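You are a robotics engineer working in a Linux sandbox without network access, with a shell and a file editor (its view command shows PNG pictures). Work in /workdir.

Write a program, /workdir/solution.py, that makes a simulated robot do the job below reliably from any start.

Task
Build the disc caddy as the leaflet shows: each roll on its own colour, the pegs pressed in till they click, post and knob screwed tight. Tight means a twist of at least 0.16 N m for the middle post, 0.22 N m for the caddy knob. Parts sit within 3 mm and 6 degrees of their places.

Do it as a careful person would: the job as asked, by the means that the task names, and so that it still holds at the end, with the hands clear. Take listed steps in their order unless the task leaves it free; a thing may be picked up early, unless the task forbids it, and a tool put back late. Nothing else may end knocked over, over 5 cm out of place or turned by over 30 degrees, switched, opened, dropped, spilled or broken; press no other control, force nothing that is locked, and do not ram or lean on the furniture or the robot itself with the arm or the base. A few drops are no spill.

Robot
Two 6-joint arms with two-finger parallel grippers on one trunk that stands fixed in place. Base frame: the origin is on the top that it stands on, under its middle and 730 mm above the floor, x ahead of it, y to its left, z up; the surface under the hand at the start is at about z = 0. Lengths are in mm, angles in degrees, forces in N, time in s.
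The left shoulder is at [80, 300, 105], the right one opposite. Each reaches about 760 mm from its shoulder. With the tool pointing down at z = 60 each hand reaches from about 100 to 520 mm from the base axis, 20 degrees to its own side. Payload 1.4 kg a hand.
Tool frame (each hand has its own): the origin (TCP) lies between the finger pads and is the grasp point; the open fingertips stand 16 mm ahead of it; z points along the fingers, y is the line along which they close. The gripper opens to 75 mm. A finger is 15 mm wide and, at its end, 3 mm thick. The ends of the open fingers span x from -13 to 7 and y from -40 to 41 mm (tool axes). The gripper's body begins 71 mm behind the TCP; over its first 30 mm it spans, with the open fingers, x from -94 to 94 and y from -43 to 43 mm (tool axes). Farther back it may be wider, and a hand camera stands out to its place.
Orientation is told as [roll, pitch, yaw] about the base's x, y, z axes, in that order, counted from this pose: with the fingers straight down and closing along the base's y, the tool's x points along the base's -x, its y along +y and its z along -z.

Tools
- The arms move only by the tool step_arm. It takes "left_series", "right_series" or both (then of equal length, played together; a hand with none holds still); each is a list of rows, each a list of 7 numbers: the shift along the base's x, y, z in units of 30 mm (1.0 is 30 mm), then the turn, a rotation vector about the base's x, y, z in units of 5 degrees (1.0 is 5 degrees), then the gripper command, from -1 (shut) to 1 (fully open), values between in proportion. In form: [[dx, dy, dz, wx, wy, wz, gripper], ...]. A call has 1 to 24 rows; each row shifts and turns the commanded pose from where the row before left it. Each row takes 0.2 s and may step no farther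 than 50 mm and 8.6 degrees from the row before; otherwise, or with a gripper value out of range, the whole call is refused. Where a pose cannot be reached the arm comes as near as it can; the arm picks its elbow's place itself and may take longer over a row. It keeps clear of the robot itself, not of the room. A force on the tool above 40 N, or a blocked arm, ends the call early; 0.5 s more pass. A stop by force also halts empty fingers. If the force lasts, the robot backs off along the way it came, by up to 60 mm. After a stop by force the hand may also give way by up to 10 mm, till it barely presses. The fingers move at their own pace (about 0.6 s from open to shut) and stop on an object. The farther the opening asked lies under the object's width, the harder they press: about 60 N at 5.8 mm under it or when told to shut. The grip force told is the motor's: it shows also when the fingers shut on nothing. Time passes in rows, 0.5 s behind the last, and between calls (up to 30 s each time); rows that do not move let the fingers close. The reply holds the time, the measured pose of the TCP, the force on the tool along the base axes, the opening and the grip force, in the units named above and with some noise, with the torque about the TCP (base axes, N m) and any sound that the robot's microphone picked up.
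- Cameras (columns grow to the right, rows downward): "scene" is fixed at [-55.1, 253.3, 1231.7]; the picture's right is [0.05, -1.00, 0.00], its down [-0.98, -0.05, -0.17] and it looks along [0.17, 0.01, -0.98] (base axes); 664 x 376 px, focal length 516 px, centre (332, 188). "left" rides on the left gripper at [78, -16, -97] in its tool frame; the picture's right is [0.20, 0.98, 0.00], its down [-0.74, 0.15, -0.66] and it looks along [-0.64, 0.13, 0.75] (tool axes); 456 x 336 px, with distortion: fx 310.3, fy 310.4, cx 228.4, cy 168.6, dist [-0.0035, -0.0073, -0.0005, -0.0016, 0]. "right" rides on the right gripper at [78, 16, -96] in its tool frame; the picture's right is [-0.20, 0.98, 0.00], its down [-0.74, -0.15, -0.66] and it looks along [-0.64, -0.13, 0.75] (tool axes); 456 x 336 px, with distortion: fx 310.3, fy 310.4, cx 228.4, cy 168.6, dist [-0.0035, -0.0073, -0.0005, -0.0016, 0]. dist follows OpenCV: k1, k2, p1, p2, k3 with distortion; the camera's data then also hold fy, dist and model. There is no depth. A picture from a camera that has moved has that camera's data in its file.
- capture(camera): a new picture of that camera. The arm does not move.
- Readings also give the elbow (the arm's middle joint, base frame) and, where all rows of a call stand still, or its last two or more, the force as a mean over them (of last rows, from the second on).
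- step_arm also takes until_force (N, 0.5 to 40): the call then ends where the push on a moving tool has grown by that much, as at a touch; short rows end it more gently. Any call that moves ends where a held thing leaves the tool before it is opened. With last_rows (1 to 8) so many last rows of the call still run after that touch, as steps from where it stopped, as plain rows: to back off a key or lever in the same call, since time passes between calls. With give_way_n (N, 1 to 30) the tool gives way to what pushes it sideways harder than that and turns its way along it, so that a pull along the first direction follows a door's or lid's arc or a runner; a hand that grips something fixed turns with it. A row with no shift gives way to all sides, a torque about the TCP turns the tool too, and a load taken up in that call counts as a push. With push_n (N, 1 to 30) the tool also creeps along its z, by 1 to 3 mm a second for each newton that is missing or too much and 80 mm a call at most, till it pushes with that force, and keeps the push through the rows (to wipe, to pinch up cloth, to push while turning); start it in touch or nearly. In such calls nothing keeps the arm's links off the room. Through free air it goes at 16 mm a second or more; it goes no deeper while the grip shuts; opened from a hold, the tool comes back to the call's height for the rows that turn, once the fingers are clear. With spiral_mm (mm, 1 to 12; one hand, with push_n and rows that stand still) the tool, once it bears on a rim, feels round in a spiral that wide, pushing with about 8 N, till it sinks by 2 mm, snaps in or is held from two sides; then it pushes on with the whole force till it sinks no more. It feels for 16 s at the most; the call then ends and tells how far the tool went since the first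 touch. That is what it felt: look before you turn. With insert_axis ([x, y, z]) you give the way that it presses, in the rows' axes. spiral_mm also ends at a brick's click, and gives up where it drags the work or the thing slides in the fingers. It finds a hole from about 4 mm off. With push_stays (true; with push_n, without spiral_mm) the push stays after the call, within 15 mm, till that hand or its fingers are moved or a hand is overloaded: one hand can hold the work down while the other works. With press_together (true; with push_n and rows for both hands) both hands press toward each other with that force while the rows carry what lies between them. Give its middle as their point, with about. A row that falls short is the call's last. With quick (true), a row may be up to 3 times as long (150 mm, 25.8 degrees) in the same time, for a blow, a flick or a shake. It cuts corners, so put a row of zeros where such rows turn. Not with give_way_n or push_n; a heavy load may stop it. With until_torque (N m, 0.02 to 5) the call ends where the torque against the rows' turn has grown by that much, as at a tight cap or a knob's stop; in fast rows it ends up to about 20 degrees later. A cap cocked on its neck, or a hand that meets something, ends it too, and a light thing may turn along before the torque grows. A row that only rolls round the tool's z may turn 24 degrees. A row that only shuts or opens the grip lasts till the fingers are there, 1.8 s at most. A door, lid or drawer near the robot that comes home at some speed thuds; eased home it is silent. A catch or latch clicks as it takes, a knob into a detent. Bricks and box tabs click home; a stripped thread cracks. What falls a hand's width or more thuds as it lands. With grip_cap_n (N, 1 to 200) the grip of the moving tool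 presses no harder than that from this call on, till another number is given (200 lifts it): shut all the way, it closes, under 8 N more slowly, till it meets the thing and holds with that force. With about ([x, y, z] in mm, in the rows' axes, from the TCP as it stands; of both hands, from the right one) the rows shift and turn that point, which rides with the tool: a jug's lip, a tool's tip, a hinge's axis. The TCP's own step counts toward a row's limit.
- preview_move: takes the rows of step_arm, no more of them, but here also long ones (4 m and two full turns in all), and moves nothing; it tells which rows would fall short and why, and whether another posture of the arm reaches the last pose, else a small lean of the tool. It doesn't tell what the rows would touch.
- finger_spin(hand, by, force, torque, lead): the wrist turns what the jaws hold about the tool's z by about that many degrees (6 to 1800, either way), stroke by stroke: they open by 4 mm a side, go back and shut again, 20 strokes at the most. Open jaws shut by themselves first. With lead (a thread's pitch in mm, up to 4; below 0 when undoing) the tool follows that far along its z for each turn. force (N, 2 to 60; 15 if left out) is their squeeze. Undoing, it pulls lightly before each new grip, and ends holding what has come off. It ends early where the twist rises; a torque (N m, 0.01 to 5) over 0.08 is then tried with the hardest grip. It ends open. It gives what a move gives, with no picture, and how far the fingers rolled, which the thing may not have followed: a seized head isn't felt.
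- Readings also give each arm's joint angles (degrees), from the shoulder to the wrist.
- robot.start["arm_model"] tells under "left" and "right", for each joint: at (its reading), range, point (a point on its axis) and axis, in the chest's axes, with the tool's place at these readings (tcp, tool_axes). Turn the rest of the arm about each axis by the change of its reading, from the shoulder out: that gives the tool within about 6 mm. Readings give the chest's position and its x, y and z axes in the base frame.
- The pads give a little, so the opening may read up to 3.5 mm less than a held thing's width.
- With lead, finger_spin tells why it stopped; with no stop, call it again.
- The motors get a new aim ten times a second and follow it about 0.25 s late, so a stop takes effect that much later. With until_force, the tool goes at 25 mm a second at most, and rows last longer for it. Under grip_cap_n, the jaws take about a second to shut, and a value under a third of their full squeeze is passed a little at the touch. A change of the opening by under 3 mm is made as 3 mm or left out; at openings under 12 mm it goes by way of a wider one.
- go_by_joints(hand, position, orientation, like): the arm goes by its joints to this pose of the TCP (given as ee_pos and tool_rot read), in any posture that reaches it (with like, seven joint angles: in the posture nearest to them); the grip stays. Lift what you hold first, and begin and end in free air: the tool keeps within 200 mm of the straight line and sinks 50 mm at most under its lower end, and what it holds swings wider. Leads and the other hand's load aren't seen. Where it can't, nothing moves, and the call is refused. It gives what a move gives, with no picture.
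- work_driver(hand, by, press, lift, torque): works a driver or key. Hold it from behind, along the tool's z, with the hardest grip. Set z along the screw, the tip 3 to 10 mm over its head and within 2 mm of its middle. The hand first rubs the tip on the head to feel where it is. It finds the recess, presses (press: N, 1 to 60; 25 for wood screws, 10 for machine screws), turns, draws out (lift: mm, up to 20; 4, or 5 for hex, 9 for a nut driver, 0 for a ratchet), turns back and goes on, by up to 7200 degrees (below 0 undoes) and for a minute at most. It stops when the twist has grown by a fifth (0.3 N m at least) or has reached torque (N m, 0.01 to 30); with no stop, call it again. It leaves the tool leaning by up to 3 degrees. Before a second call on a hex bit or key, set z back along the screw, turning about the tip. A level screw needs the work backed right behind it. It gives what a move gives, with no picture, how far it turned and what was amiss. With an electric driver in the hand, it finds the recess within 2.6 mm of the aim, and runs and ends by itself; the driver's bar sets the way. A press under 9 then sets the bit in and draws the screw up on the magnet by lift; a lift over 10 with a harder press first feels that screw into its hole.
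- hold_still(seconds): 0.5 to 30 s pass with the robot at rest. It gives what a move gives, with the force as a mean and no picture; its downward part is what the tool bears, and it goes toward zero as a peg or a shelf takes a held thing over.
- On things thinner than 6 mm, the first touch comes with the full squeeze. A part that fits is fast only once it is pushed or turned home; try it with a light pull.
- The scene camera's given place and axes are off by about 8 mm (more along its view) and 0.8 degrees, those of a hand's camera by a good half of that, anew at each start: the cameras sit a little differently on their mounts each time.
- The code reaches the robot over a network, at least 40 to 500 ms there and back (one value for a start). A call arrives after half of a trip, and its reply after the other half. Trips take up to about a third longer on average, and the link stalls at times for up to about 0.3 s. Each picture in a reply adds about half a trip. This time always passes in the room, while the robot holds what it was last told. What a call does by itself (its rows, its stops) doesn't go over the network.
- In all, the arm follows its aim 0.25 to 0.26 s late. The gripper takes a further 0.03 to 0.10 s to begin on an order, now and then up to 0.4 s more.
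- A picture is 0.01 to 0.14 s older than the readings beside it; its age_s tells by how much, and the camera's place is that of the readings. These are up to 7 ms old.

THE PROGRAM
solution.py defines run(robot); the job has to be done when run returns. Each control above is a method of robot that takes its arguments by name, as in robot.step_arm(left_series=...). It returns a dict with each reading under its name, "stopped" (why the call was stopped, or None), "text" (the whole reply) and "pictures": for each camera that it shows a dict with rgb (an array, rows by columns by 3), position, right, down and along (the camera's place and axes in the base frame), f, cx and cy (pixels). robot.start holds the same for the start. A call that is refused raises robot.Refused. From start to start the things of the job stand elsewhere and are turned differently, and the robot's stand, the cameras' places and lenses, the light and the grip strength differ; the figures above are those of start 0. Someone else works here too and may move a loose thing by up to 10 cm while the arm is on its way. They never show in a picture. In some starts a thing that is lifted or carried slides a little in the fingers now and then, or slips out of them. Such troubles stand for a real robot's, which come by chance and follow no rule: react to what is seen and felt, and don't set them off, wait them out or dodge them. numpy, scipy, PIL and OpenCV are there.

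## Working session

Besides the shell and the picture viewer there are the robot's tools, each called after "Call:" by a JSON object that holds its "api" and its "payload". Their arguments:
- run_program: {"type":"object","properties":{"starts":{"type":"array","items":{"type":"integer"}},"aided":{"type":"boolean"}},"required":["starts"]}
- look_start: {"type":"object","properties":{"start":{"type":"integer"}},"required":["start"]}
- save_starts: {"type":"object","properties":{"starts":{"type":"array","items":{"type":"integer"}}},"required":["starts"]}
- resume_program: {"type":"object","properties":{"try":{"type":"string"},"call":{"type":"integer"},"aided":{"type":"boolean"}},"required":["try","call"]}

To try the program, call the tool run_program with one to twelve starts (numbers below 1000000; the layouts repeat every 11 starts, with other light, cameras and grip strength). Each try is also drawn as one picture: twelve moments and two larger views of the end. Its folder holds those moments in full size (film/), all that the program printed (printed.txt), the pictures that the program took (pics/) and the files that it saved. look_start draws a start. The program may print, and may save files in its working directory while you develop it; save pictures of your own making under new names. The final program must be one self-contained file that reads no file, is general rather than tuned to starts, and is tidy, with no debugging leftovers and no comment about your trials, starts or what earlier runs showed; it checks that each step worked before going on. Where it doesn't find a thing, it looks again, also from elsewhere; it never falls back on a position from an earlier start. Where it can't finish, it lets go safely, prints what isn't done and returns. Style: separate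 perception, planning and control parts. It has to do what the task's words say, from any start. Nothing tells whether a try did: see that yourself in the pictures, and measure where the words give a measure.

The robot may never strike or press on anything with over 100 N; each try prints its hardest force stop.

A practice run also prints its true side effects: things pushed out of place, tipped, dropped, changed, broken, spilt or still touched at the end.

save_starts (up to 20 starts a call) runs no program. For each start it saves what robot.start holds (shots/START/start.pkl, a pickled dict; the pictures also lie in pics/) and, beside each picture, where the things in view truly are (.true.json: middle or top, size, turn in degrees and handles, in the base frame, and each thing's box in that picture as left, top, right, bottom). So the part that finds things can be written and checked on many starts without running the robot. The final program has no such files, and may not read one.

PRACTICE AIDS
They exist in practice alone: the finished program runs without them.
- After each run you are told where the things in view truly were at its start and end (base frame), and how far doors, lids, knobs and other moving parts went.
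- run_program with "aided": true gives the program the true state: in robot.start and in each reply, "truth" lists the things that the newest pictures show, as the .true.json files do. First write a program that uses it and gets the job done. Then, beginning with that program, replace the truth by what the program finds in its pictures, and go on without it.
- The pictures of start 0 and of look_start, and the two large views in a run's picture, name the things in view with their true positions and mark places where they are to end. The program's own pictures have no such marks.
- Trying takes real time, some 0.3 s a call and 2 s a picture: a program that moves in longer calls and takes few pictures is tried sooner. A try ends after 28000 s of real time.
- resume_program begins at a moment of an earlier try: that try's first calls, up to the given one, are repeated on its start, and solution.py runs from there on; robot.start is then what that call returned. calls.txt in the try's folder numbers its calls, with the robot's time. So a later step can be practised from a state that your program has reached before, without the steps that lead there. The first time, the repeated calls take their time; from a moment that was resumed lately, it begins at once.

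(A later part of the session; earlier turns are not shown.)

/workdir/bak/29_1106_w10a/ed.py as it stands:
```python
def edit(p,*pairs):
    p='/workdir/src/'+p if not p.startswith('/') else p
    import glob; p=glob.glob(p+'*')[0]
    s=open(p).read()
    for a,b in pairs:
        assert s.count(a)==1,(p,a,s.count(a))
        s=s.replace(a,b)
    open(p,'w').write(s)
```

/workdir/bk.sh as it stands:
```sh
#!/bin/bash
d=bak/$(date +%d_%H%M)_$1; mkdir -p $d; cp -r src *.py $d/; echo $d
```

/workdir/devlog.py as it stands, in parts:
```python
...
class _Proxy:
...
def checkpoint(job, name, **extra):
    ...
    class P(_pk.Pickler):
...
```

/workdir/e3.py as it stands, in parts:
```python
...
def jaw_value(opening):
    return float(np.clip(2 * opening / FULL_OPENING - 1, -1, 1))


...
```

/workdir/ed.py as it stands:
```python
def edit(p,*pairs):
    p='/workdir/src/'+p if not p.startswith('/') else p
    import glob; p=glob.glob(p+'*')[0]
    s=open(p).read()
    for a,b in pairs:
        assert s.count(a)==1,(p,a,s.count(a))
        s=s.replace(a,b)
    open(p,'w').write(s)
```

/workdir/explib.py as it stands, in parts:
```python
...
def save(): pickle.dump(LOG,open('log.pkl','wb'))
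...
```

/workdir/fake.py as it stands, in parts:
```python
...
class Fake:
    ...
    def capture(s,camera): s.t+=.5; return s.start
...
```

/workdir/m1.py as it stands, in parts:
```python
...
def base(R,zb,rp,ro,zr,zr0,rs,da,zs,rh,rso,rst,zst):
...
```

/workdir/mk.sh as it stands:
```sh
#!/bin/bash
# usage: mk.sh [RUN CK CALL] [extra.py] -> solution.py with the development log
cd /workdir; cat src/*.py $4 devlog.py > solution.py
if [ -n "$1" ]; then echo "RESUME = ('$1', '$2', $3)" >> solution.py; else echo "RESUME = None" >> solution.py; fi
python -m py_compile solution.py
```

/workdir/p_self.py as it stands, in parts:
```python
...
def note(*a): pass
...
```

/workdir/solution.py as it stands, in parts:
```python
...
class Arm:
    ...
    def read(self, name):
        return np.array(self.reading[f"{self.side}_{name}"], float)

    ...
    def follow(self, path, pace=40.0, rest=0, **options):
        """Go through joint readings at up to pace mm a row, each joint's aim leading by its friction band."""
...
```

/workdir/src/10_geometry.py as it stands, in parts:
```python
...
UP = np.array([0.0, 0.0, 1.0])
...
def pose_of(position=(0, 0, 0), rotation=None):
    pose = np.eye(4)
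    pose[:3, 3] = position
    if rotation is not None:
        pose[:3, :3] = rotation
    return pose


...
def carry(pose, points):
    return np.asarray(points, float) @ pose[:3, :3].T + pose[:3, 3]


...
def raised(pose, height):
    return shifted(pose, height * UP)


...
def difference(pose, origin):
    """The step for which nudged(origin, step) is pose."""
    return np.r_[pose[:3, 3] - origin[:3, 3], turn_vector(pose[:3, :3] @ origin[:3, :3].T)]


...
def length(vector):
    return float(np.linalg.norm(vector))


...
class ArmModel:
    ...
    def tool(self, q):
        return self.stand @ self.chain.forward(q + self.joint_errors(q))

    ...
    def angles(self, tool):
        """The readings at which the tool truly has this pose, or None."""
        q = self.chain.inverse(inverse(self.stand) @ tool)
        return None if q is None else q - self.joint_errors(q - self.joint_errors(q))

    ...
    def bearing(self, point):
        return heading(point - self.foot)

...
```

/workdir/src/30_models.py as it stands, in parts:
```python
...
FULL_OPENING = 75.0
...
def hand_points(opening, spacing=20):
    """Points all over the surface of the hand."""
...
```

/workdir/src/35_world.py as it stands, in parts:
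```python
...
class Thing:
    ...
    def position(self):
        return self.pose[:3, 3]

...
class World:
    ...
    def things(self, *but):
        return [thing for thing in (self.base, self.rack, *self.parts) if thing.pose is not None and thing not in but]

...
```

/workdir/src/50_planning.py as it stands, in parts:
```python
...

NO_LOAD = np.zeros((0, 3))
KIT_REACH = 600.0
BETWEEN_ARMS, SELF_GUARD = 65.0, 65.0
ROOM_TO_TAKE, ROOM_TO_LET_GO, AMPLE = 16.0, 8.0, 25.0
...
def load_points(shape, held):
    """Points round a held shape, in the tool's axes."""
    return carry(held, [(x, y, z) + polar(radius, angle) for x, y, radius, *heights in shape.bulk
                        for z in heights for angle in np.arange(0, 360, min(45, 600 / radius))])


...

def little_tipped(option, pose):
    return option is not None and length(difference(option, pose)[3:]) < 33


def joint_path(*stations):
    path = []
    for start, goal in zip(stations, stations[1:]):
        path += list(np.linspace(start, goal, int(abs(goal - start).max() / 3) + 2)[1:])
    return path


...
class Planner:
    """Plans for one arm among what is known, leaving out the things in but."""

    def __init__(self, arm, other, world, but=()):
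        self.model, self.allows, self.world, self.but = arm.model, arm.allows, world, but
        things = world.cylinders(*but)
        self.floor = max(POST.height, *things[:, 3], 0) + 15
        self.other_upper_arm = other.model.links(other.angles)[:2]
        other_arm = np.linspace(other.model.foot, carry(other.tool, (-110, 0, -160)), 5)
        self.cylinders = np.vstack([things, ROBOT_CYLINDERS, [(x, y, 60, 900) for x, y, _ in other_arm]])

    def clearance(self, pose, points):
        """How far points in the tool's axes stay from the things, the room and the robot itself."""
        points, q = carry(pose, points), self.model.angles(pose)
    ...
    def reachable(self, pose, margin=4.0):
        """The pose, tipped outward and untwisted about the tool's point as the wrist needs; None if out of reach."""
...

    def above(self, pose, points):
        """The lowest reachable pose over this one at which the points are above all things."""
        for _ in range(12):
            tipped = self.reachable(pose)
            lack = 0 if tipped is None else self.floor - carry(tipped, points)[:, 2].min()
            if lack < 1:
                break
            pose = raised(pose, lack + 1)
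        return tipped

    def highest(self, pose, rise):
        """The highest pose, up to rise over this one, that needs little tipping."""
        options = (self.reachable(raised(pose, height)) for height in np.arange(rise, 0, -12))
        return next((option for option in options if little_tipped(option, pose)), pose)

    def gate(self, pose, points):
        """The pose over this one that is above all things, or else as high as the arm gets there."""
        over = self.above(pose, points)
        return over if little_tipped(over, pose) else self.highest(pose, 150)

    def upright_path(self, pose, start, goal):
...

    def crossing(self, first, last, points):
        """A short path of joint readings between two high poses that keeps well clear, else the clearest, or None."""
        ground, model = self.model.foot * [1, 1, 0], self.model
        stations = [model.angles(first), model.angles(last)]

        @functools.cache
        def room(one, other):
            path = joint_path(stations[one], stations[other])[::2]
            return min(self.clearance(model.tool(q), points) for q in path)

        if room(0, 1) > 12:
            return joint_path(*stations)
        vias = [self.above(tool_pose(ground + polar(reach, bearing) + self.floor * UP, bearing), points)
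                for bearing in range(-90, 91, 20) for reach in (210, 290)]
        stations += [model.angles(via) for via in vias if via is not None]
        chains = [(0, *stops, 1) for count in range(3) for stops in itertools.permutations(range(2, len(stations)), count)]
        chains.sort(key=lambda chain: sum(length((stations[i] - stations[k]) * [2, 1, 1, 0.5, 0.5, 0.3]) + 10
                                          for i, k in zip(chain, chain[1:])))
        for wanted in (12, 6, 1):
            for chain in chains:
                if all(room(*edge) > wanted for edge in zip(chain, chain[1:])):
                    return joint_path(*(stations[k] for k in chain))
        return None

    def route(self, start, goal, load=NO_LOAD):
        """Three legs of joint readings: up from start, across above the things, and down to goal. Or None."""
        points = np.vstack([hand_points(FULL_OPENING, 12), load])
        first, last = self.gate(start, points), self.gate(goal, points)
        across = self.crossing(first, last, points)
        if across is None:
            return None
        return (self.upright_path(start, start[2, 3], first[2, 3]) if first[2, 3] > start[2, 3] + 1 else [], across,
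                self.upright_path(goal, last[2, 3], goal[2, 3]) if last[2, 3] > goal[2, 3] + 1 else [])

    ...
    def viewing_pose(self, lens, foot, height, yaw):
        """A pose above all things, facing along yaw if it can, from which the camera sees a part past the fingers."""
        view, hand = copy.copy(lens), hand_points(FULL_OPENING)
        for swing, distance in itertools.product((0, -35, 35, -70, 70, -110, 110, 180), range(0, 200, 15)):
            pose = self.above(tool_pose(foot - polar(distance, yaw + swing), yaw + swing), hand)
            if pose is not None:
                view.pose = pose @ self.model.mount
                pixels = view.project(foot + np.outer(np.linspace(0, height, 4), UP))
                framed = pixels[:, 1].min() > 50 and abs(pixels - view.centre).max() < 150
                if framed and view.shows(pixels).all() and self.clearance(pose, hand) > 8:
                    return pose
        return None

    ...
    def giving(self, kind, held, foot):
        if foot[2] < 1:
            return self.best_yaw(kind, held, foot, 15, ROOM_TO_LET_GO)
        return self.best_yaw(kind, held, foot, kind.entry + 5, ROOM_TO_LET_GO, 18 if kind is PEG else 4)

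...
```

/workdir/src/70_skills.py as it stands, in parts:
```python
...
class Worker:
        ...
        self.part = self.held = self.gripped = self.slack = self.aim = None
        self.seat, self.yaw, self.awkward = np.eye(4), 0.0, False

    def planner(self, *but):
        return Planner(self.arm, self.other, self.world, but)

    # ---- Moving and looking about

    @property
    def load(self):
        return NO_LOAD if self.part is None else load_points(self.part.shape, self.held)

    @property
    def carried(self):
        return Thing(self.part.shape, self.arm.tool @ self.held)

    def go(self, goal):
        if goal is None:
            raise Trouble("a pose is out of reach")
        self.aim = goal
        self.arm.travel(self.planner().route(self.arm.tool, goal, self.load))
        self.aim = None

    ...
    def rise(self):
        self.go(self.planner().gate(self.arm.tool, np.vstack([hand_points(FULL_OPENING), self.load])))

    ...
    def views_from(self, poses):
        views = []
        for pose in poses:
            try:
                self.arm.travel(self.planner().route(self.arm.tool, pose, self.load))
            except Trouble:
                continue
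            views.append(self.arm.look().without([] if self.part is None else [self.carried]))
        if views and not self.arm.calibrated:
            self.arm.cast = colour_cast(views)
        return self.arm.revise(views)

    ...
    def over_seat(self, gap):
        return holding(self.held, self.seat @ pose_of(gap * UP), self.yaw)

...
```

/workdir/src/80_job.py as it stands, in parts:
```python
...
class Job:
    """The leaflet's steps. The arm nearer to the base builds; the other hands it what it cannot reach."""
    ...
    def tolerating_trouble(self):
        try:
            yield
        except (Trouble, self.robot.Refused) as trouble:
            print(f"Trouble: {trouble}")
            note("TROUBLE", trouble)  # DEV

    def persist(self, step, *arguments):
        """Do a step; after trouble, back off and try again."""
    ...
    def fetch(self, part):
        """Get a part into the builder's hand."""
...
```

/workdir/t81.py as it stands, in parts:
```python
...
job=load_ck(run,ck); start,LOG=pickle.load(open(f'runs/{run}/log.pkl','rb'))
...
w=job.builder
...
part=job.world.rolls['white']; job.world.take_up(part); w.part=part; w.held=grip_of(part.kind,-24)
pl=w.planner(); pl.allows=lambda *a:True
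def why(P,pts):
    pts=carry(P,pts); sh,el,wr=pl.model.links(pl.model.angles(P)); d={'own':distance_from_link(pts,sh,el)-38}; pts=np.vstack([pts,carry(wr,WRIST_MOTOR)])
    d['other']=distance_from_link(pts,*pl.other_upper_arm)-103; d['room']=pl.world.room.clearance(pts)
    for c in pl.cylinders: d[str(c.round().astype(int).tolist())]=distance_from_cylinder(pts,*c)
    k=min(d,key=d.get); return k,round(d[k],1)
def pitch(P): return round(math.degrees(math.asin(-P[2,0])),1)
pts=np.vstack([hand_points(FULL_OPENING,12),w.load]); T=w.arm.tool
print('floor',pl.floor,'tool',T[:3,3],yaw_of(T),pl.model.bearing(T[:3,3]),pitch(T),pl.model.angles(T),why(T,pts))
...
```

```bash
cd /workdir && grep -n "above(\|highest(\|gate(\|route(\|crossing(\|NO_LOAD\|little_tipped\|Planner(" src/*.py fake.py synth.py && python - <<'P'
from ed import edit
edit('50',
('NO_LOAD = np.zeros((0, 3))\n',''),
('''def little_tipped(option, pose):
    return option is not None and length(difference(option, pose)[3:]) < 33


''',''),
('''    """Plans for one arm among what is known, leaving out the things in but."""

    def __init__(self, arm, other, world, but=()):
        self.model, self.allows, self.world, self.but = arm.model, arm.allows, world, but
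''','''    """Plans for one arm and its load among what is known, leaving out the things in but."""

    def __init__(self, arm, other, world, load, but):
        self.model, self.allows, self.world, self.but = arm.model, arm.allows, world, but
        self.hand = np.vstack([hand_points(round(arm.opening), 12), load])
'''),
('''    def above(self, pose, points):
        """The lowest reachable pose over this one at which the points are above all things."""''','''    def above(self, pose):
        """The lowest reachable pose over this one at which hand and load are above all things."""'''),
('carry(tipped, points)[:, 2].min()','carry(tipped, self.hand)[:, 2].min()'),
('''    def highest(self, pose, rise):
        """The highest pose, up to rise over this one, that needs little tipping."""
        options = (self.reachable(raised(pose, height)) for height in np.arange(rise, 0, -12))
        return next((option for option in options if little_tipped(option, pose)), pose)

    def gate(self, pose, points):
        """The pose over this one that is above all things, or else as high as the arm gets there."""
        over = self.above(pose, points)
        return over if little_tipped(over, pose) else self.highest(pose, 150)
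''','''    def leads_to(self, over, pose):
        """Whether a higher pose is clear and needs little tipping."""
        return over is not None and length(difference(over, pose)[3:]) < 33 and self.clearance(over, self.hand) > 1

    def highest(self, pose, rise):
        """The highest pose, up to rise over this one, that leads to it."""
        options = (self.reachable(raised(pose, height)) for height in np.arange(rise, 0, -12))
        return next((option for option in options if self.leads_to(option, pose)), pose)

    def gate(self, pose):
        """The pose over this one that is above all things, or else as high as the arm gets there."""
        over = self.above(pose)
        return over if self.leads_to(over, pose) else self.highest(pose, 150)
'''),
('''    def crossing(self, first, last, points):
        """A short path of joint readings between two high poses that keeps well clear, else the clearest, or None."""
        ground, model = self.model.foot * [1, 1, 0], self.model
        stations = [model.angles(first), model.angles(last)]

        @functools.cache
        def room(one, other):
            path = joint_path(stations[one], stations[other])[::2]
            return min(self.clearance(model.tool(q), points) for q in path)
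''','''    def crossing(self, first, last):
        """A short path of joint readings between two high poses that keeps well clear, else the clearest, or None.

        Near a tight end it is enough to draw away from what is close."""
        ground, model = self.model.foot * [1, 1, 0], self.model
        stations = [model.angles(first), model.angles(last)]
        ends = [(first, self.clearance(first, self.hand) - 1), (last, max(self.clearance(last, self.hand) - 1, 0))]

        def room_at(pose):
            clearance = self.clearance(pose, self.hand)
            leaving = any(clearance > least + length((pose - end)[:3, 3]) / 10 for end, least in ends)
            return AMPLE if leaving else clearance

        @functools.cache
        def room(one, other):
            return min(room_at(model.tool(q)) for q in joint_path(stations[one], stations[other])[::2])
'''),
('self.floor * UP, bearing), points)','self.floor * UP, bearing))'),
('''    def route(self, start, goal, load=NO_LOAD):''','''    def route(self, start, goal):'''),
('''        points = np.vstack([hand_points(FULL_OPENING, 12), load])
        first, last = self.gate(start, points), self.gate(goal, points)
        across = self.crossing(first, last, points)
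''','''        first, last = self.gate(start), self.gate(goal)
        across = self.crossing(first, last)
'''),
('yaw + swing), yaw + swing), hand)','yaw + swing), yaw + swing))'),
)
edit('70',
('''        return Planner(self.arm, self.other, self.world, but)
''','''        load = np.zeros((0, 3)) if self.part is None else load_points(self.part.shape, self.held)
        return Planner(self.arm, self.other, self.world, load, but)
'''),
('''    @property
    def load(self):
        return NO_LOAD if self.part is None else load_points(self.part.shape, self.held)

''',''),
('route(self.arm.tool, goal, self.load)','route(self.arm.tool, goal)'),
('gate(self.arm.tool, np.vstack([hand_points(FULL_OPENING), self.load]))','gate(self.arm.tool)'),
('route(self.arm.tool, pose, self.load)','route(self.arm.tool, pose)'),
)
P
sed -i 's/w\.load/load_points(w.part.shape,w.held)/g' fake.py
cat >> t81.py <<'P'
P
python - <<'P'
import re
s=open('/workdir/t81.py').read()
s=s[:s.index('pts=np.vstack([hand_points(FULL')]+'''
T=w.arm.tool; pts=pl.hand
G=pl.gate(T); print('gate',G[:3,3],why(G,pts))
w.seat=job.world.base.pose@pose_of(part.seat); m,w.yaw=pl.giving(part.kind,w.held,w.seat[:3,3])
legs=pl.route(T,pl.highest(w.over_seat(20),38))
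for leg in legs:
    print('leg')
    for q in leg[::2]: P=pl.model.tool(q); print(P[:3,3],q,why(P,pts))
'''
open('/workdir/t81.py','w').write(s)
P
python t81.py 048_start79 4 295
```

```text
src/50_planning.py:5:NO_LOAD = np.zeros((0, 3))
src/50_planning.py:51:def little_tipped(option, pose):
src/50_planning.py:124:    def above(self, pose, points):
src/50_planning.py:134:    def highest(self, pose, rise):
src/50_planning.py:137:        return next((option for option in options if little_tipped(option, pose)), pose)
src/50_planning.py:139:    def gate(self, pose, points):
src/50_planning.py:141:        over = self.above(pose, points)
src/50_planning.py:142:        return over if little_tipped(over, pose) else self.highest(pose, 150)
src/50_planning.py:150:    def crossing(self, first, last, points):
src/50_planning.py:162:        vias = [self.above(tool_pose(ground + polar(reach, bearing) + self.floor * UP, bearing), points)
src/50_planning.py:174:    def route(self, start, goal, load=NO_LOAD):
src/50_planning.py:177:        first, last = self.gate(start, points), self.gate(goal, points)
src/50_planning.py:178:        across = self.crossing(first, last, points)
src/50_planning.py:194:            pose = self.above(tool_pose(foot - polar(distance, yaw + swing), yaw + swing), hand)
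src/70_skills.py:21:        return Planner(self.arm, self.other, self.world, but)
src/70_skills.py:27:        return NO_LOAD if self.part is None else load_points(self.part.shape, self.held)
src/70_skills.py:37:        self.arm.travel(self.planner().route(self.arm.tool, goal, self.load))
src/70_skills.py:49:        self.go(self.planner().gate(self.arm.tool, np.vstack([hand_points(FULL_OPENING), self.load])))
src/70_skills.py:58:                self.arm.travel(self.planner().route(self.arm.tool, pose, self.load))
src/70_skills.py:203:        self.go(planner.highest(self.over_seat(kind.entry + 7), 38))
gate [118.33 223.16 118.8 ] ('own', np.float64(9.3))
leg
[118.33 223.16  75.6 ] [ 21.61 -11.1  134.11  74.79  78.68  24.15] ('own', np.float64(11.2))
[118.33 223.16  97.2 ] [ 21.61 -12.64 130.19  80.28  78.68  24.15] ('own', np.float64(12.8))
[118.33 223.16 118.8 ] [ 21.61 -13.67 125.96  85.55  78.68  24.15] ('own', np.float64(12.0))
leg
[129.57 221.3  124.19] [ 18.93 -17.75 124.91  83.62  76.59  18.6 ] ('own', np.float64(9.9))
[151.89 216.91 135.26] [ 20.15 -15.34 119.14  83.49  78.03  16.38] ('own', np.float64(14.4))
[173.93 211.66 146.72] [ 21.37 -12.92 113.37  83.35  79.47  14.17] ('own', np.float64(22.3))
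[195.56 205.58 158.56] [ 22.59 -10.51 107.6   83.22  80.9   11.95] ('own', np.float64(32.6))
[216.68 198.72 170.78] [ 23.81  -8.09 101.83  83.09  82.34   9.74] ('own', np.float64(44.2))
[237.19 191.14 183.35] [25.03 -5.68 96.06 82.95 83.77  7.52] ('own', np.float64(56.5))
[256.99 182.9  196.27] [26.25 -3.27 90.29 82.82 85.21  5.31] ('own', np.float64(67.8))
[275.97 174.07 209.5 ] [27.47 -0.85 84.51 82.69 86.65  3.09] ('own', np.float64(76.0))
[294.05 164.74 223.02] [28.68  1.56 78.74 82.55 88.08  0.87] ('own', np.float64(82.5))
[311.15 155.   236.79] [29.9   3.97 72.97 82.42 89.52 -1.34] ('own', np.float64(87.5))
[307.51 168.5  234.67] [30.18  2.18 75.46 82.47 91.83 -7.25] ('own', np.float64(84.3))
[304.17 181.83 233.04] [ 30.45   0.39  77.94  82.51  94.14 -13.16] ('own', np.float64(80.0))
[301.12 194.9  231.86] [ 30.73  -1.4   80.42  82.56  96.46 -19.07] ('own', np.float64(79.3))
[298.35 207.65 231.1 ] [ 31.    -3.19  82.9   82.61  98.77 -24.98] ('own', np.float64(82.3))
[295.83 219.98 230.71] [ 31.28  -4.98  85.39  82.65 101.08 -30.89] ('own', np.float64(88.6))
[293.54 231.84 230.64] [ 31.55  -6.77  87.87  82.7  103.4  -36.81] ('own', np.float64(97.5))
[291.46 243.15 230.83] [ 31.83  -8.56  90.35  82.75 105.71 -42.72] ('[305, 357, 4, 165]', np.float64(96.8))
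[289.55 253.87 231.21] [ 32.1  -10.35  92.83  82.79 108.02 -48.63] ('[305, 357, 4, 165]', np.float64(84.9))
[287.77 263.94 231.71] [ 32.38 -12.14  95.32  82.84 110.33 -54.54] ('[305, 357, 4, 165]', np.float64(73.7))
[286.11 273.34 232.25] [ 32.65 -13.93  97.8   82.89 112.65 -60.45] ('[305, 357, 4, 165]', np.float64(62.5))
[284.52 282.05 232.77] [ 32.93 -15.72 100.28  82.93 114.96 -66.36] ('[305, 357, 4, 165]', np.float64(52.4))
[282.98 290.07 233.16] [ 33.2  -17.51 102.76  82.98 117.27 -72.27] ('[305, 357, 4, 165]', np.float64(43.8))
[281.44 297.38 233.37] [ 33.48 -19.3  105.25  83.03 119.59 -78.18] ('[305, 357, 4, 165]', np.float64(36.8))
leg
[280.67 300.78 221.73] [ 31.4  -17.16 105.47  84.97 117.3  -83.29] ('[305, 357, 4, 165]', np.float64(28.4))
[280.67 300.78 198.43] [ 28.85 -13.44 106.59  85.37 113.48 -86.02] ('[305, 357, 4, 165]', np.float64(29.7))
[280.67 300.78 175.14] [ 28.85 -14.12 112.45  80.2  113.48 -86.02] ('[305, 357, 14, 114]', np.float64(23.5))
[280.67 300.78 151.84] [ 28.85 -14.35 117.92  74.96 113.48 -86.02] ('[305, 357, 14, 114]', np.float64(19.9))
[280.67 300.78 128.54] [ 28.85 -14.09 123.02  69.59 113.48 -86.02] ('[305, 357, 14, 114]', np.float64(19.9))
```

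```bash
cd /workdir && cat > t82.py <<'P'
import glob,pickle,re,numpy as np
for f in sorted(glob.glob('runs/0[3-9]*/notes.txt')):
    L=open(f).read().split('\n')
    ev=[(i,l) for i,l in enumerate(L) if '  ! ' in l and 'held thing left' in l]
    if not ev: continue
    start,LOG=pickle.load(open(f.replace('notes.txt','log.pkl'),'rb')); C={e['n']:e for e in LOG if 'n' in e}
    for i,l in ev:
        n=int(l[1:].split()[0]); kind=[x for x in L[:i] if '=====' in x][-1].split('===== ')[1]
        g=int([x for x in L[:i] if '] opening' in x][-1][1:].split()[0])
        if n not in C or g not in C: continue
        side='left' if 'left hand' in l else 'right'
        p0=np.array(C[g]['r'][side+'_ee_pos']); p1=np.array(C[n]['r'][side+'_ee_pos'])
        print(f.split('/')[1],kind,'calls',n-g,'dt',round(C[n]['r']['time']-C[g]['r']['time'],1),'moved',(p1-p0).round(),'op',C[n]['r'][side+'_opening'],C[n]['r'].get('heard'),'pick#',sum('] opening' in x for x in L[:i]))
P
python t82.py
```

```text
031_start10 green roll calls 2 dt 4.6 moved [ -0.  -1. 172.] op 21.6 None pick# 5
031_start2 post calls 2 dt 2.5 moved [ 9. -7. 89.] op 7.3 None pick# 1
031_start7 lid calls 2 dt 3.7 moved [ -1.  -2. 149.] op 0.0 None pick# 17
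035_start13 yellow roll calls 2 dt 3.6 moved [  0.  -0. 129.] op 34.4 None pick# 4
035_start14 pink roll calls 2 dt 4.0 moved [  2.   2. 160.] op 22.1 None pick# 3
042_start28 pink roll calls 2 dt 3.6 moved [ 0. -1. 21.] op 25.2 None pick# 3
042_start28 yellow roll calls 2 dt 3.8 moved [  2.  -1. 169.] op 28.6 None pick# 5
044_start45 collar calls 2 dt 3.2 moved [ -3.   4. 140.] op 0.0 None pick# 18
044_start46 white roll calls 1 dt 1.8 moved [-1.  0. 16.] op 42.1 None pick# 5
044_start46 white roll calls 2 dt 2.6 moved [-1.  0. 16.] op 28.9 None pick# 5
045_start55 white roll calls 2 dt 3.7 moved [  0.  -2. 123.] op 37.4 None pick# 5
046_start62 white roll calls 2 dt 4.3 moved [ -2.   1. 187.] op 22.2 thud pick# 6
046_start62 white roll calls 3 dt 5.4 moved [152.  56. 185.] op 34.0 thud pick# 7
048_start84 post calls 4 dt 9.0 moved [-33. 360.  91.] op 0.0 thud pick# 1
```

```bash
cd /workdir && ./bk.sh w10b && grep -n "table_spots\|spots_round\|lifted\|probe_scores\|sifted_scores\|kit_area\|\.free(\|free(spots" src/*.py | cut -c1-190
```

```text
bak/29_1204_w10b
src/25_search.py:18:    def lifted(self, height):
src/25_search.py:41:def table_spots(low, high, step):
src/25_search.py:46:def probe_scores(views, probe, spots, headings=None):
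src/25_search.py:70:def sifted_scores(views, probe, spots, share=0.05):
src/25_search.py:71:    """probe_scores for the spots that look best at a first glance, and 0 for the others."""
src/25_search.py:72:    glance = probe_scores(views, probe.thinned(5), spots)
src/25_search.py:75:    scores[best] = probe_scores(views, probe, spots[best])
src/33_room.py:12:    points = np.pad(table_spots((100, -450), (450, 600), 6), ((0, 0), (0, 1)))
src/35_world.py:48:def spots_round(point, reach, step=2.5):
src/35_world.py:49:    return table_spots(point[:2] - reach, point[:2] + reach + 1, step)
src/35_world.py:63:    spots = table_spots(TABLE_LOW, TABLE_HIGH, 5) if spots is None else spots
src/35_world.py:64:    centres = spots[np.argsort(-sifted_scores(views, BASE_EDGE, spots))[:250]]
src/35_world.py:67:    scores = probe_scores(views, base_probe(filled), centres, headings)
src/35_world.py:73:    spots = table_spots(TABLE_LOW, TABLE_HIGH, 2.5)
src/35_world.py:77:        scores = sifted_scores(views, probe.lifted(RACK_HOLES[0][2]), spots) * free(spots)
src/35_world.py:129:    def kit_area(self, step):
src/35_world.py:132:        spots = table_spots(TABLE_LOW, TABLE_HIGH, step)
src/35_world.py:163:        spots = table_spots(TABLE_LOW, TABLE_HIGH, 2.5) if spots is None else spots
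src/35_world.py:164:        spots = spots[self.free(spots, part)]
src/35_world.py:165:        scores = sifted_scores(views, part.kind.probe, spots)
src/35_world.py:176:                                  lambda spots: self.free(spots, self.rack, *pegs))
src/35_world.py:186:        return self.search(views, part, None if near is None else spots_round(near, 160))
src/35_world.py:190:        pose, _ = search_base(views, self.filled, spots_round(self.base.position, 130, 5))
src/35_world.py:221:        spots, height = spots_round(part.position, reach), part.position[2]
src/35_world.py:222:        scores = probe_scores([view], part.kind.probe.lifted(height), spots)
src/50_planning.py:221:            spots = table_spots((50, room.right), (520, room.left - 40), 30)
src/50_planning.py:222:            spots = spots[(np.linalg.norm(spots - foot[:2], axis=1) < 600) & self.world.free(spots, *self.world.things())]
src/50_planning.py:330:        spots = self.world.kit_area(20.0)
src/80_job.py:80:            spots = spots_round(part.last_seen, NEIGHBOURHOOD, 30)
src/80_job.py:93:        views = self.builder.scan(3, spots_round(self.world.base.position, NEIGHBOURHOOD, 30))
```

```bash
cd /workdir && cat > f_drop.py <<'P'
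def _truth(job, tag):
    for cam in ('scene', job.builder.arm.side):
        T = job.robot.capture(camera=cam).get('truth') or []
        T = T.get('things', T) if isinstance(T, dict) else T
        note('TRUTH', tag, cam, [(t['name'], np.round(t.get('centre', t.get('middle'))).tolist(), np.round(t['size']).tolist(), round(t['yaw'])) for t in T if t['name'] in tag])
def _build(job):
    job.persist(job.survey); w = job.builder; W = job.world
    rng = np.random.default_rng(int(W.base.position[0] * 100))
    for part, name in [(W.knob, 'caddy knob'), (W.collar, 'brass collar'), (W.rolls['blue'], 'disc roll'), (W.rolls['pink'], 'disc roll'), (W.pegs[2], 'guide peg'), (W.post, 'middle post')]:
        with job.tolerating_trouble():
            note('=====', part.kind.name)
            job.fetch(part); pl = w.planner(); w.rise()
            goal = pl.above(w.over_seat.__func__(type('X', (), dict(held=w.held, seat=W.base.pose, yaw=w.arm.model.bearing(W.base.position)))(), 60))
            path = w.planner().route(w.arm.tool, goal)[1]
            k = int(len(path) * rng.uniform(0.25, 0.7)) + 1
            send = w.arm.robot
            class R:
                def __getattr__(s, n): return getattr(send, n)
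                def step_arm(s, **kw):
                    rows = kw[w.arm.side + '_series']; j = max(1, int(len(rows) * rng.uniform(0.1, 0.5)))
                    for r in rows[j:]: r[6] = jaw_value(part.kind.grip_width + 12)
                    return send.step_arm(**kw)
            w.arm.robot = R(); w.arm.follow(path, rest=1); w.arm.robot = send
            w.arm.jaw = 1.0; part.last_seen = w.arm.tool[:3, 3]; w.part = None
            job.robot.hold_still(seconds=5)
            note('dropped at', part.last_seen)
            _truth(job, name)
    checkpoint(job, 'dropped')
Job.build = _build
P
./mk.sh "" "" "" f_drop.py
```

```text
(no output)
```

Call:
{"api": "run_program", "payload": {"starts": [3,6,10], "aided": true}}

```text
start 3: the program ran to its end; ended at 228 s after 149 calls; force stops 0; side effects: none; picture: runs/049_start3/film.png
truly, at the start (base frame, mm): caddy base middle [297.0, 276.0, 18.0], turned -91.0 degrees; disc roll middle [321.0, 17.0, 24.0], turned 86.0 degrees; disc roll middle [115.0, 109.0, 24.0], turned 126.0 degrees; disc roll middle [290.0, 112.0, 24.0], turned 83.0 degrees; disc roll middle [209.0, 62.0, 24.0], turned 102.0 degrees; disc roll middle [372.0, 121.0, 24.0], turned 73.0 degrees; caddy lid middle [401.0, 532.0, 13.0], turned 95.0 degrees; brass collar middle [393.0, 35.0, 8.0], turned 101.0 degrees; guide peg middle [146.0, 588.0, 48.0], turned 95.0 degrees; guide peg middle [149.0, 548.0, 48.0], turned 95.0 degrees; guide peg middle [153.0, 508.0, 48.0], turned 95.0 degrees; guide peg middle [156.0, 468.0, 48.0], turned 95.0 degrees; guide peg middle [160.0, 429.0, 48.0], turned 95.0 degrees; guide peg middle [194.0, 592.0, 48.0], turned 95.0 degrees; guide peg middle [197.0, 552.0, 48.0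], turned 95.0 degrees; guide peg middle [201.0, 512.0, 48.0], turned 95.0 degrees
truly, at the end (base frame, mm): caddy base middle [297.0, 276.0, 18.0], turned -91.0 degrees; disc roll middle [348.0, 75.0, 24.0], turned 84.0 degrees; disc roll middle [115.0, 109.0, 24.0], turned 126.0 degrees; disc roll middle [290.0, 112.0, 24.0], turned 83.0 degrees; disc roll middle [209.0, 62.0, 24.0], turned 102.0 degrees; disc roll middle [447.0, 98.0, 25.0], turned -20.0 degrees; caddy lid middle [401.0, 532.0, 13.0], turned 95.0 degrees; brass collar middle [465.0, 167.0, 8.0], turned -74.0 degrees; guide peg middle [146.0, 588.0, 48.0], turned 95.0 degrees; guide peg middle [255.0, 385.0, 6.0], turned -53.0 degrees; guide peg middle [153.0, 508.0, 48.0], turned 95.0 degrees; guide peg middle [156.0, 468.0, 48.0], turned 95.0 degrees; guide peg middle [194.0, 592.0, 48.0], turned 95.0 degrees; guide peg middle [197.0, 552.0, 48.0], turned 95.0 degrees; middle post middle [415.0, 223.0, 14.0], turned -49.0 degrees; peg block middle [177.0, 510.0, 9.0], turned -85.0 degrees
Trouble: the knob is not where it was
Not done: post, green roll, blue roll, pink roll, white roll, yellow roll, peg, peg, peg, peg, peg, peg, peg, peg, peg, peg, lid, collar, knob

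start 6: the program ran to its end; ended at 252 s after 166 calls; force stops 0; side effects: none; picture: runs/049_start6/film.png
truly, at the start (base frame, mm): caddy base middle [248.0, 312.0, 18.0], turned -97.0 degrees; disc roll middle [270.0, 44.0, 24.0], turned 84.0 degrees; disc roll middle [156.0, 136.0, 24.0], turned 78.0 degrees; disc roll middle [254.0, 148.0, 24.0], turned 94.0 degrees; disc roll middle [190.0, 52.0, 24.0], turned 84.0 degrees; disc roll middle [374.0, 140.0, 24.0], turned 101.0 degrees; caddy lid middle [385.0, 576.0, 13.0], turned 86.0 degrees; brass collar middle [352.0, 52.0, 8.0], turned 107.0 degrees; guide peg middle [95.0, 658.0, 48.0], turned 104.0 degrees; guide peg middle [105.0, 619.0, 48.0], turned 104.0 degrees; guide peg middle [114.0, 581.0, 48.0], turned 104.0 degrees; guide peg middle [124.0, 542.0, 48.0], turned 104.0 degrees; guide peg middle [134.0, 503.0, 48.0], turned 104.0 degrees; guide peg middle [141.0, 670.0, 48.0], turned 104.0 degrees; guide peg middle [151.0, 631.0, 48.0], turned 104.0 degrees; guide peg middle [161.0, 592.0, 48.0], turned 104.0 degrees
truly, at the end (base frame, mm): caddy base middle [248.0, 312.0, 18.0], turned -97.0 degrees; disc roll middle [315.0, 176.0, 24.0], turned 105.0 degrees; disc roll middle [156.0, 136.0, 24.0], turned 78.0 degrees; disc roll middle [254.0, 148.0, 24.0], turned 94.0 degrees; disc roll middle [190.0, 52.0, 24.0], turned 84.0 degrees; disc roll middle [367.0, 205.0, 24.0], turned 111.0 degrees; caddy lid middle [385.0, 576.0, 13.0], turned 86.0 degrees; brass collar middle [307.0, 39.0, 8.0], turned -34.0 degrees; guide peg middle [134.0, 503.0, 48.0], turned 104.0 degrees; guide peg middle [151.0, 631.0, 48.0], turned 104.0 degrees; guide peg middle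 [161.0, 592.0, 48.0], turned 104.0 degrees; guide peg middle [180.0, 515.0, 48.0], turned 104.0 degrees; middle post middle [398.0, 117.0, 14.0], turned 33.0 degrees; blossom disc middle [179.0, -238.0, 35.0], turned -90.0 degrees; blossom disc middle [217.0, -238.0, 35.0], turned -90.0 degrees; peg block middle [138.0, 586.0, 9.0], turned -76.0 degrees
Not done: post, green roll, blue roll, pink roll, white roll, yellow roll, peg, peg, peg, peg, peg, peg, peg, peg, peg, peg, lid, collar, knob

start 10: the program ran to its end; ended at 271 s after 160 calls; force stops 0; side effects: none; picture: runs/049_start10/film.png
truly, at the start (base frame, mm): caddy base middle [297.0, 262.0, 18.0], turned -93.0 degrees; disc roll middle [290.0, 10.0, 24.0], turned 77.0 degrees; disc roll middle [125.0, 133.0, 24.0], turned 101.0 degrees; disc roll middle [273.0, 84.0, 24.0], turned 86.0 degrees; disc roll middle [187.0, 2.0, 24.0], turned 50.0 degrees; disc roll middle [384.0, 95.0, 24.0], turned 72.0 degrees; caddy lid middle [433.0, 531.0, 13.0], turned 90.0 degrees; brass collar middle [352.0, -2.0, 8.0], turned 79.0 degrees; guide peg middle [121.0, 588.0, 48.0], turned 108.0 degrees; guide peg middle [133.0, 550.0, 48.0], turned 108.0 degrees; guide peg middle [146.0, 512.0, 48.0], turned 108.0 degrees; guide peg middle [158.0, 474.0, 48.0], turned 108.0 degrees; guide peg middle [167.0, 603.0, 48.0], turned 108.0 degrees; guide peg middle [179.0, 565.0, 48.0], turned 108.0 degrees; guide peg middle [191.0, 527.0, 48.0], turned 108.0 degrees; middle post middle [436.0, -24.0, 72.0], turned 111.0 degrees
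truly, at the end (base frame, mm): caddy base middle [297.0, 262.0, 18.0], turned -93.0 degrees; disc roll middle [365.0, 88.0, 25.0], turned 98.0 degrees; disc roll middle [125.0, 133.0, 24.0], turned 101.0 degrees; disc roll middle [272.0, 84.0, 24.0], turned 87.0 degrees; disc roll middle [441.0, 127.0, 25.0], turned 58.0 degrees; caddy lid middle [433.0, 531.0, 13.0], turned 90.0 degrees; guide peg middle [158.0, 474.0, 48.0], turned 108.0 degrees; guide peg middle [171.0, 436.0, 48.0], turned 108.0 degrees; guide peg middle [191.0, 527.0, 48.0], turned 108.0 degrees; guide peg middle [255.0, 386.0, 6.0], turned 130.0 degrees; guide peg middle [216.0, 451.0, 48.0], turned 108.0 degrees; middle post middle [440.0, -2.0, 72.0], turned 113.0 degrees; blossom disc middle [229.0, -288.0, 35.0], turned -90.0 degrees; peg block middle [169.0, 519.0, 9.0], turned -72.0 degrees; tree foot middle [305.0, -478.0, 16.0], turned -90.0 degrees; blossom disc middle [267.0, -288.0, 35.0], turned -90.0 degrees
Trouble: the collar is not where it was
Not done: post, green roll, blue roll, pink roll, white roll, yellow roll, peg, peg, peg, peg, peg, peg, peg, peg, peg, peg, lid, collar, knob
```

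```bash
cd /workdir && for d in runs/049_*; do echo $d; grep -E "TRUTH.*scene|dropped" $d/notes.txt | grep -v CHECK| cut -c1-230 | sed "s/('guide peg', \[[0-9., ]*48.0\], [^)]*)//g; s/\.0//g"; done; grep dropped runs/049*/notes.txt | grep CHECK; python - <<'P'
from PIL import Image
import glob
o=Image.new('RGB',(1500,500))
for k,s in enumerate((3,6,10)):
    i=Image.open(sorted(glob.glob(f'runs/049_start{s}/film/*.png'))[-1]); W,H=i.size
    o.paste(i.crop((W*0.3,H*0.25,W*0.7,H*0.8)).resize((500,430),Image.BICUBIC),(k*500,0))
o.crop((0,0,1500,430)).save('tmp/a.png')
P
```

```text
runs/049_start10
[70 p21 t128] dropped at [285.65 2691 192.66]
[71 p22 t128] TRUTH caddy knob scene [('caddy knob', [246, 19, 19], [36, 36, 37], 84)]
[96 p28 t170] dropped at [286.87 2668 208.44]
[97 p29 t170] TRUTH disc roll scene [('disc roll', [125, 133, 24], [50, 50, 48], 101), ('disc roll', [273, 84, 24], [50, 50, 48], 86), ('disc roll', [441, 127, 25], [50, 50, 48], 58)]
[116 p33 t202] dropped at [289.37 2667 210.58]
[117 p34 t202] TRUTH disc roll scene [('disc roll', [365, 88, 25], [50, 50, 48], 98), ('disc roll', [125, 133, 24], [50, 50, 48], 101), ('disc roll', [272, 84, 24], [50, 50, 48], 87), ('disc rol
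[135 p38 t232] dropped at [2906 263.72 229.51]
[136 p39 t232] TRUTH guide peg scene [, , , ('guid
[157 p44 t267] dropped at [282.9  265.12 251.91]
[158 p45 t267] TRUTH middle post scene [('middle post', [440, -2, 72], [28, 28, 143], 113)]
runs/049_start3
[74 p23 t123] dropped at [280.44 273.16 183.17]
[75 p24 t123] TRUTH brass collar scene [('brass collar', [383, 126, 56], [26, 26, 16], 105)]
[92 p28 t146] dropped at [281.82 274.87 210.67]
[93 p29 t146] TRUTH disc roll scene [('disc roll', [321, 17, 24], [50, 50, 48], 86), ('disc roll', [115, 109, 24], [50, 50, 48], 126), ('disc roll', [290, 112, 24], [50, 50, 48], 83), ('disc rol
[111 p33 t172] dropped at [279.57 271.31 209.78]
[112 p34 t172] TRUTH disc roll scene [('disc roll', [348, 75, 24], [50, 50, 48], 84), ('disc roll', [115, 109, 24], [50, 50, 48], 126), ('disc roll', [290, 112, 24], [50, 50, 48], 83), ('disc ro
[128 p38 t198] dropped at [284.53 272.41 229.78]
[129 p39 t198] TRUTH guide peg scene [, ('guide peg', [255, 385, 6], [12, 12, 81], -53), , ('guide p
[146 p44 t225] dropped at [282.81 272.86 251.58]
[147 p45 t225] TRUTH middle post scene [('middle post', [415, 223, 14], [28, 28, 143], -49)]
runs/049_start6
[77 p21 t118] dropped at [244.89 308.38 1954]
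[78 p22 t118] TRUTH caddy knob scene []
[92 p26 t141] dropped at [246.96 306.28 181.63]
[93 p27 t141] TRUTH brass collar scene [('brass collar', [307, 39, 8], [26, 26, 16], -34)]
[109 p31 t165] dropped at [246.18 307.88 213.23]
[110 p32 t165] TRUTH disc roll scene [('disc roll', [265, 44, 24], [50, 50, 48], 81), ('disc roll', [156, 136, 24], [50, 50, 48], 78), ('disc roll', [254, 148, 24], [50, 50, 48], 94), ('disc rol
[126 p36 t192] dropped at [248.42 306.97 212.94]
[127 p37 t192] TRUTH disc roll scene [('disc roll', [315, 176, 24], [50, 50, 48], 105), ('disc roll', [156, 136, 24], [50, 50, 48], 78), ('disc roll', [254, 148, 24], [50, 50, 48], 94), ('disc r
[144 p41 t221] dropped at [249.12 3087 229.16]
[145 p42 t221] TRUTH guide peg scene [, , , ('guide
[163 p46 t249] dropped at [247.59 308.43 252.33]
[164 p47 t249] TRUTH middle post scene []
runs/049_start10/notes.txt:[159 p46 t267] CHECKPOINT dropped call 159
runs/049_start3/notes.txt:[148 p46 t225] CHECKPOINT dropped call 148
runs/049_start6/notes.txt:[165 p48 t249] CHECKPOINT dropped call 165
```

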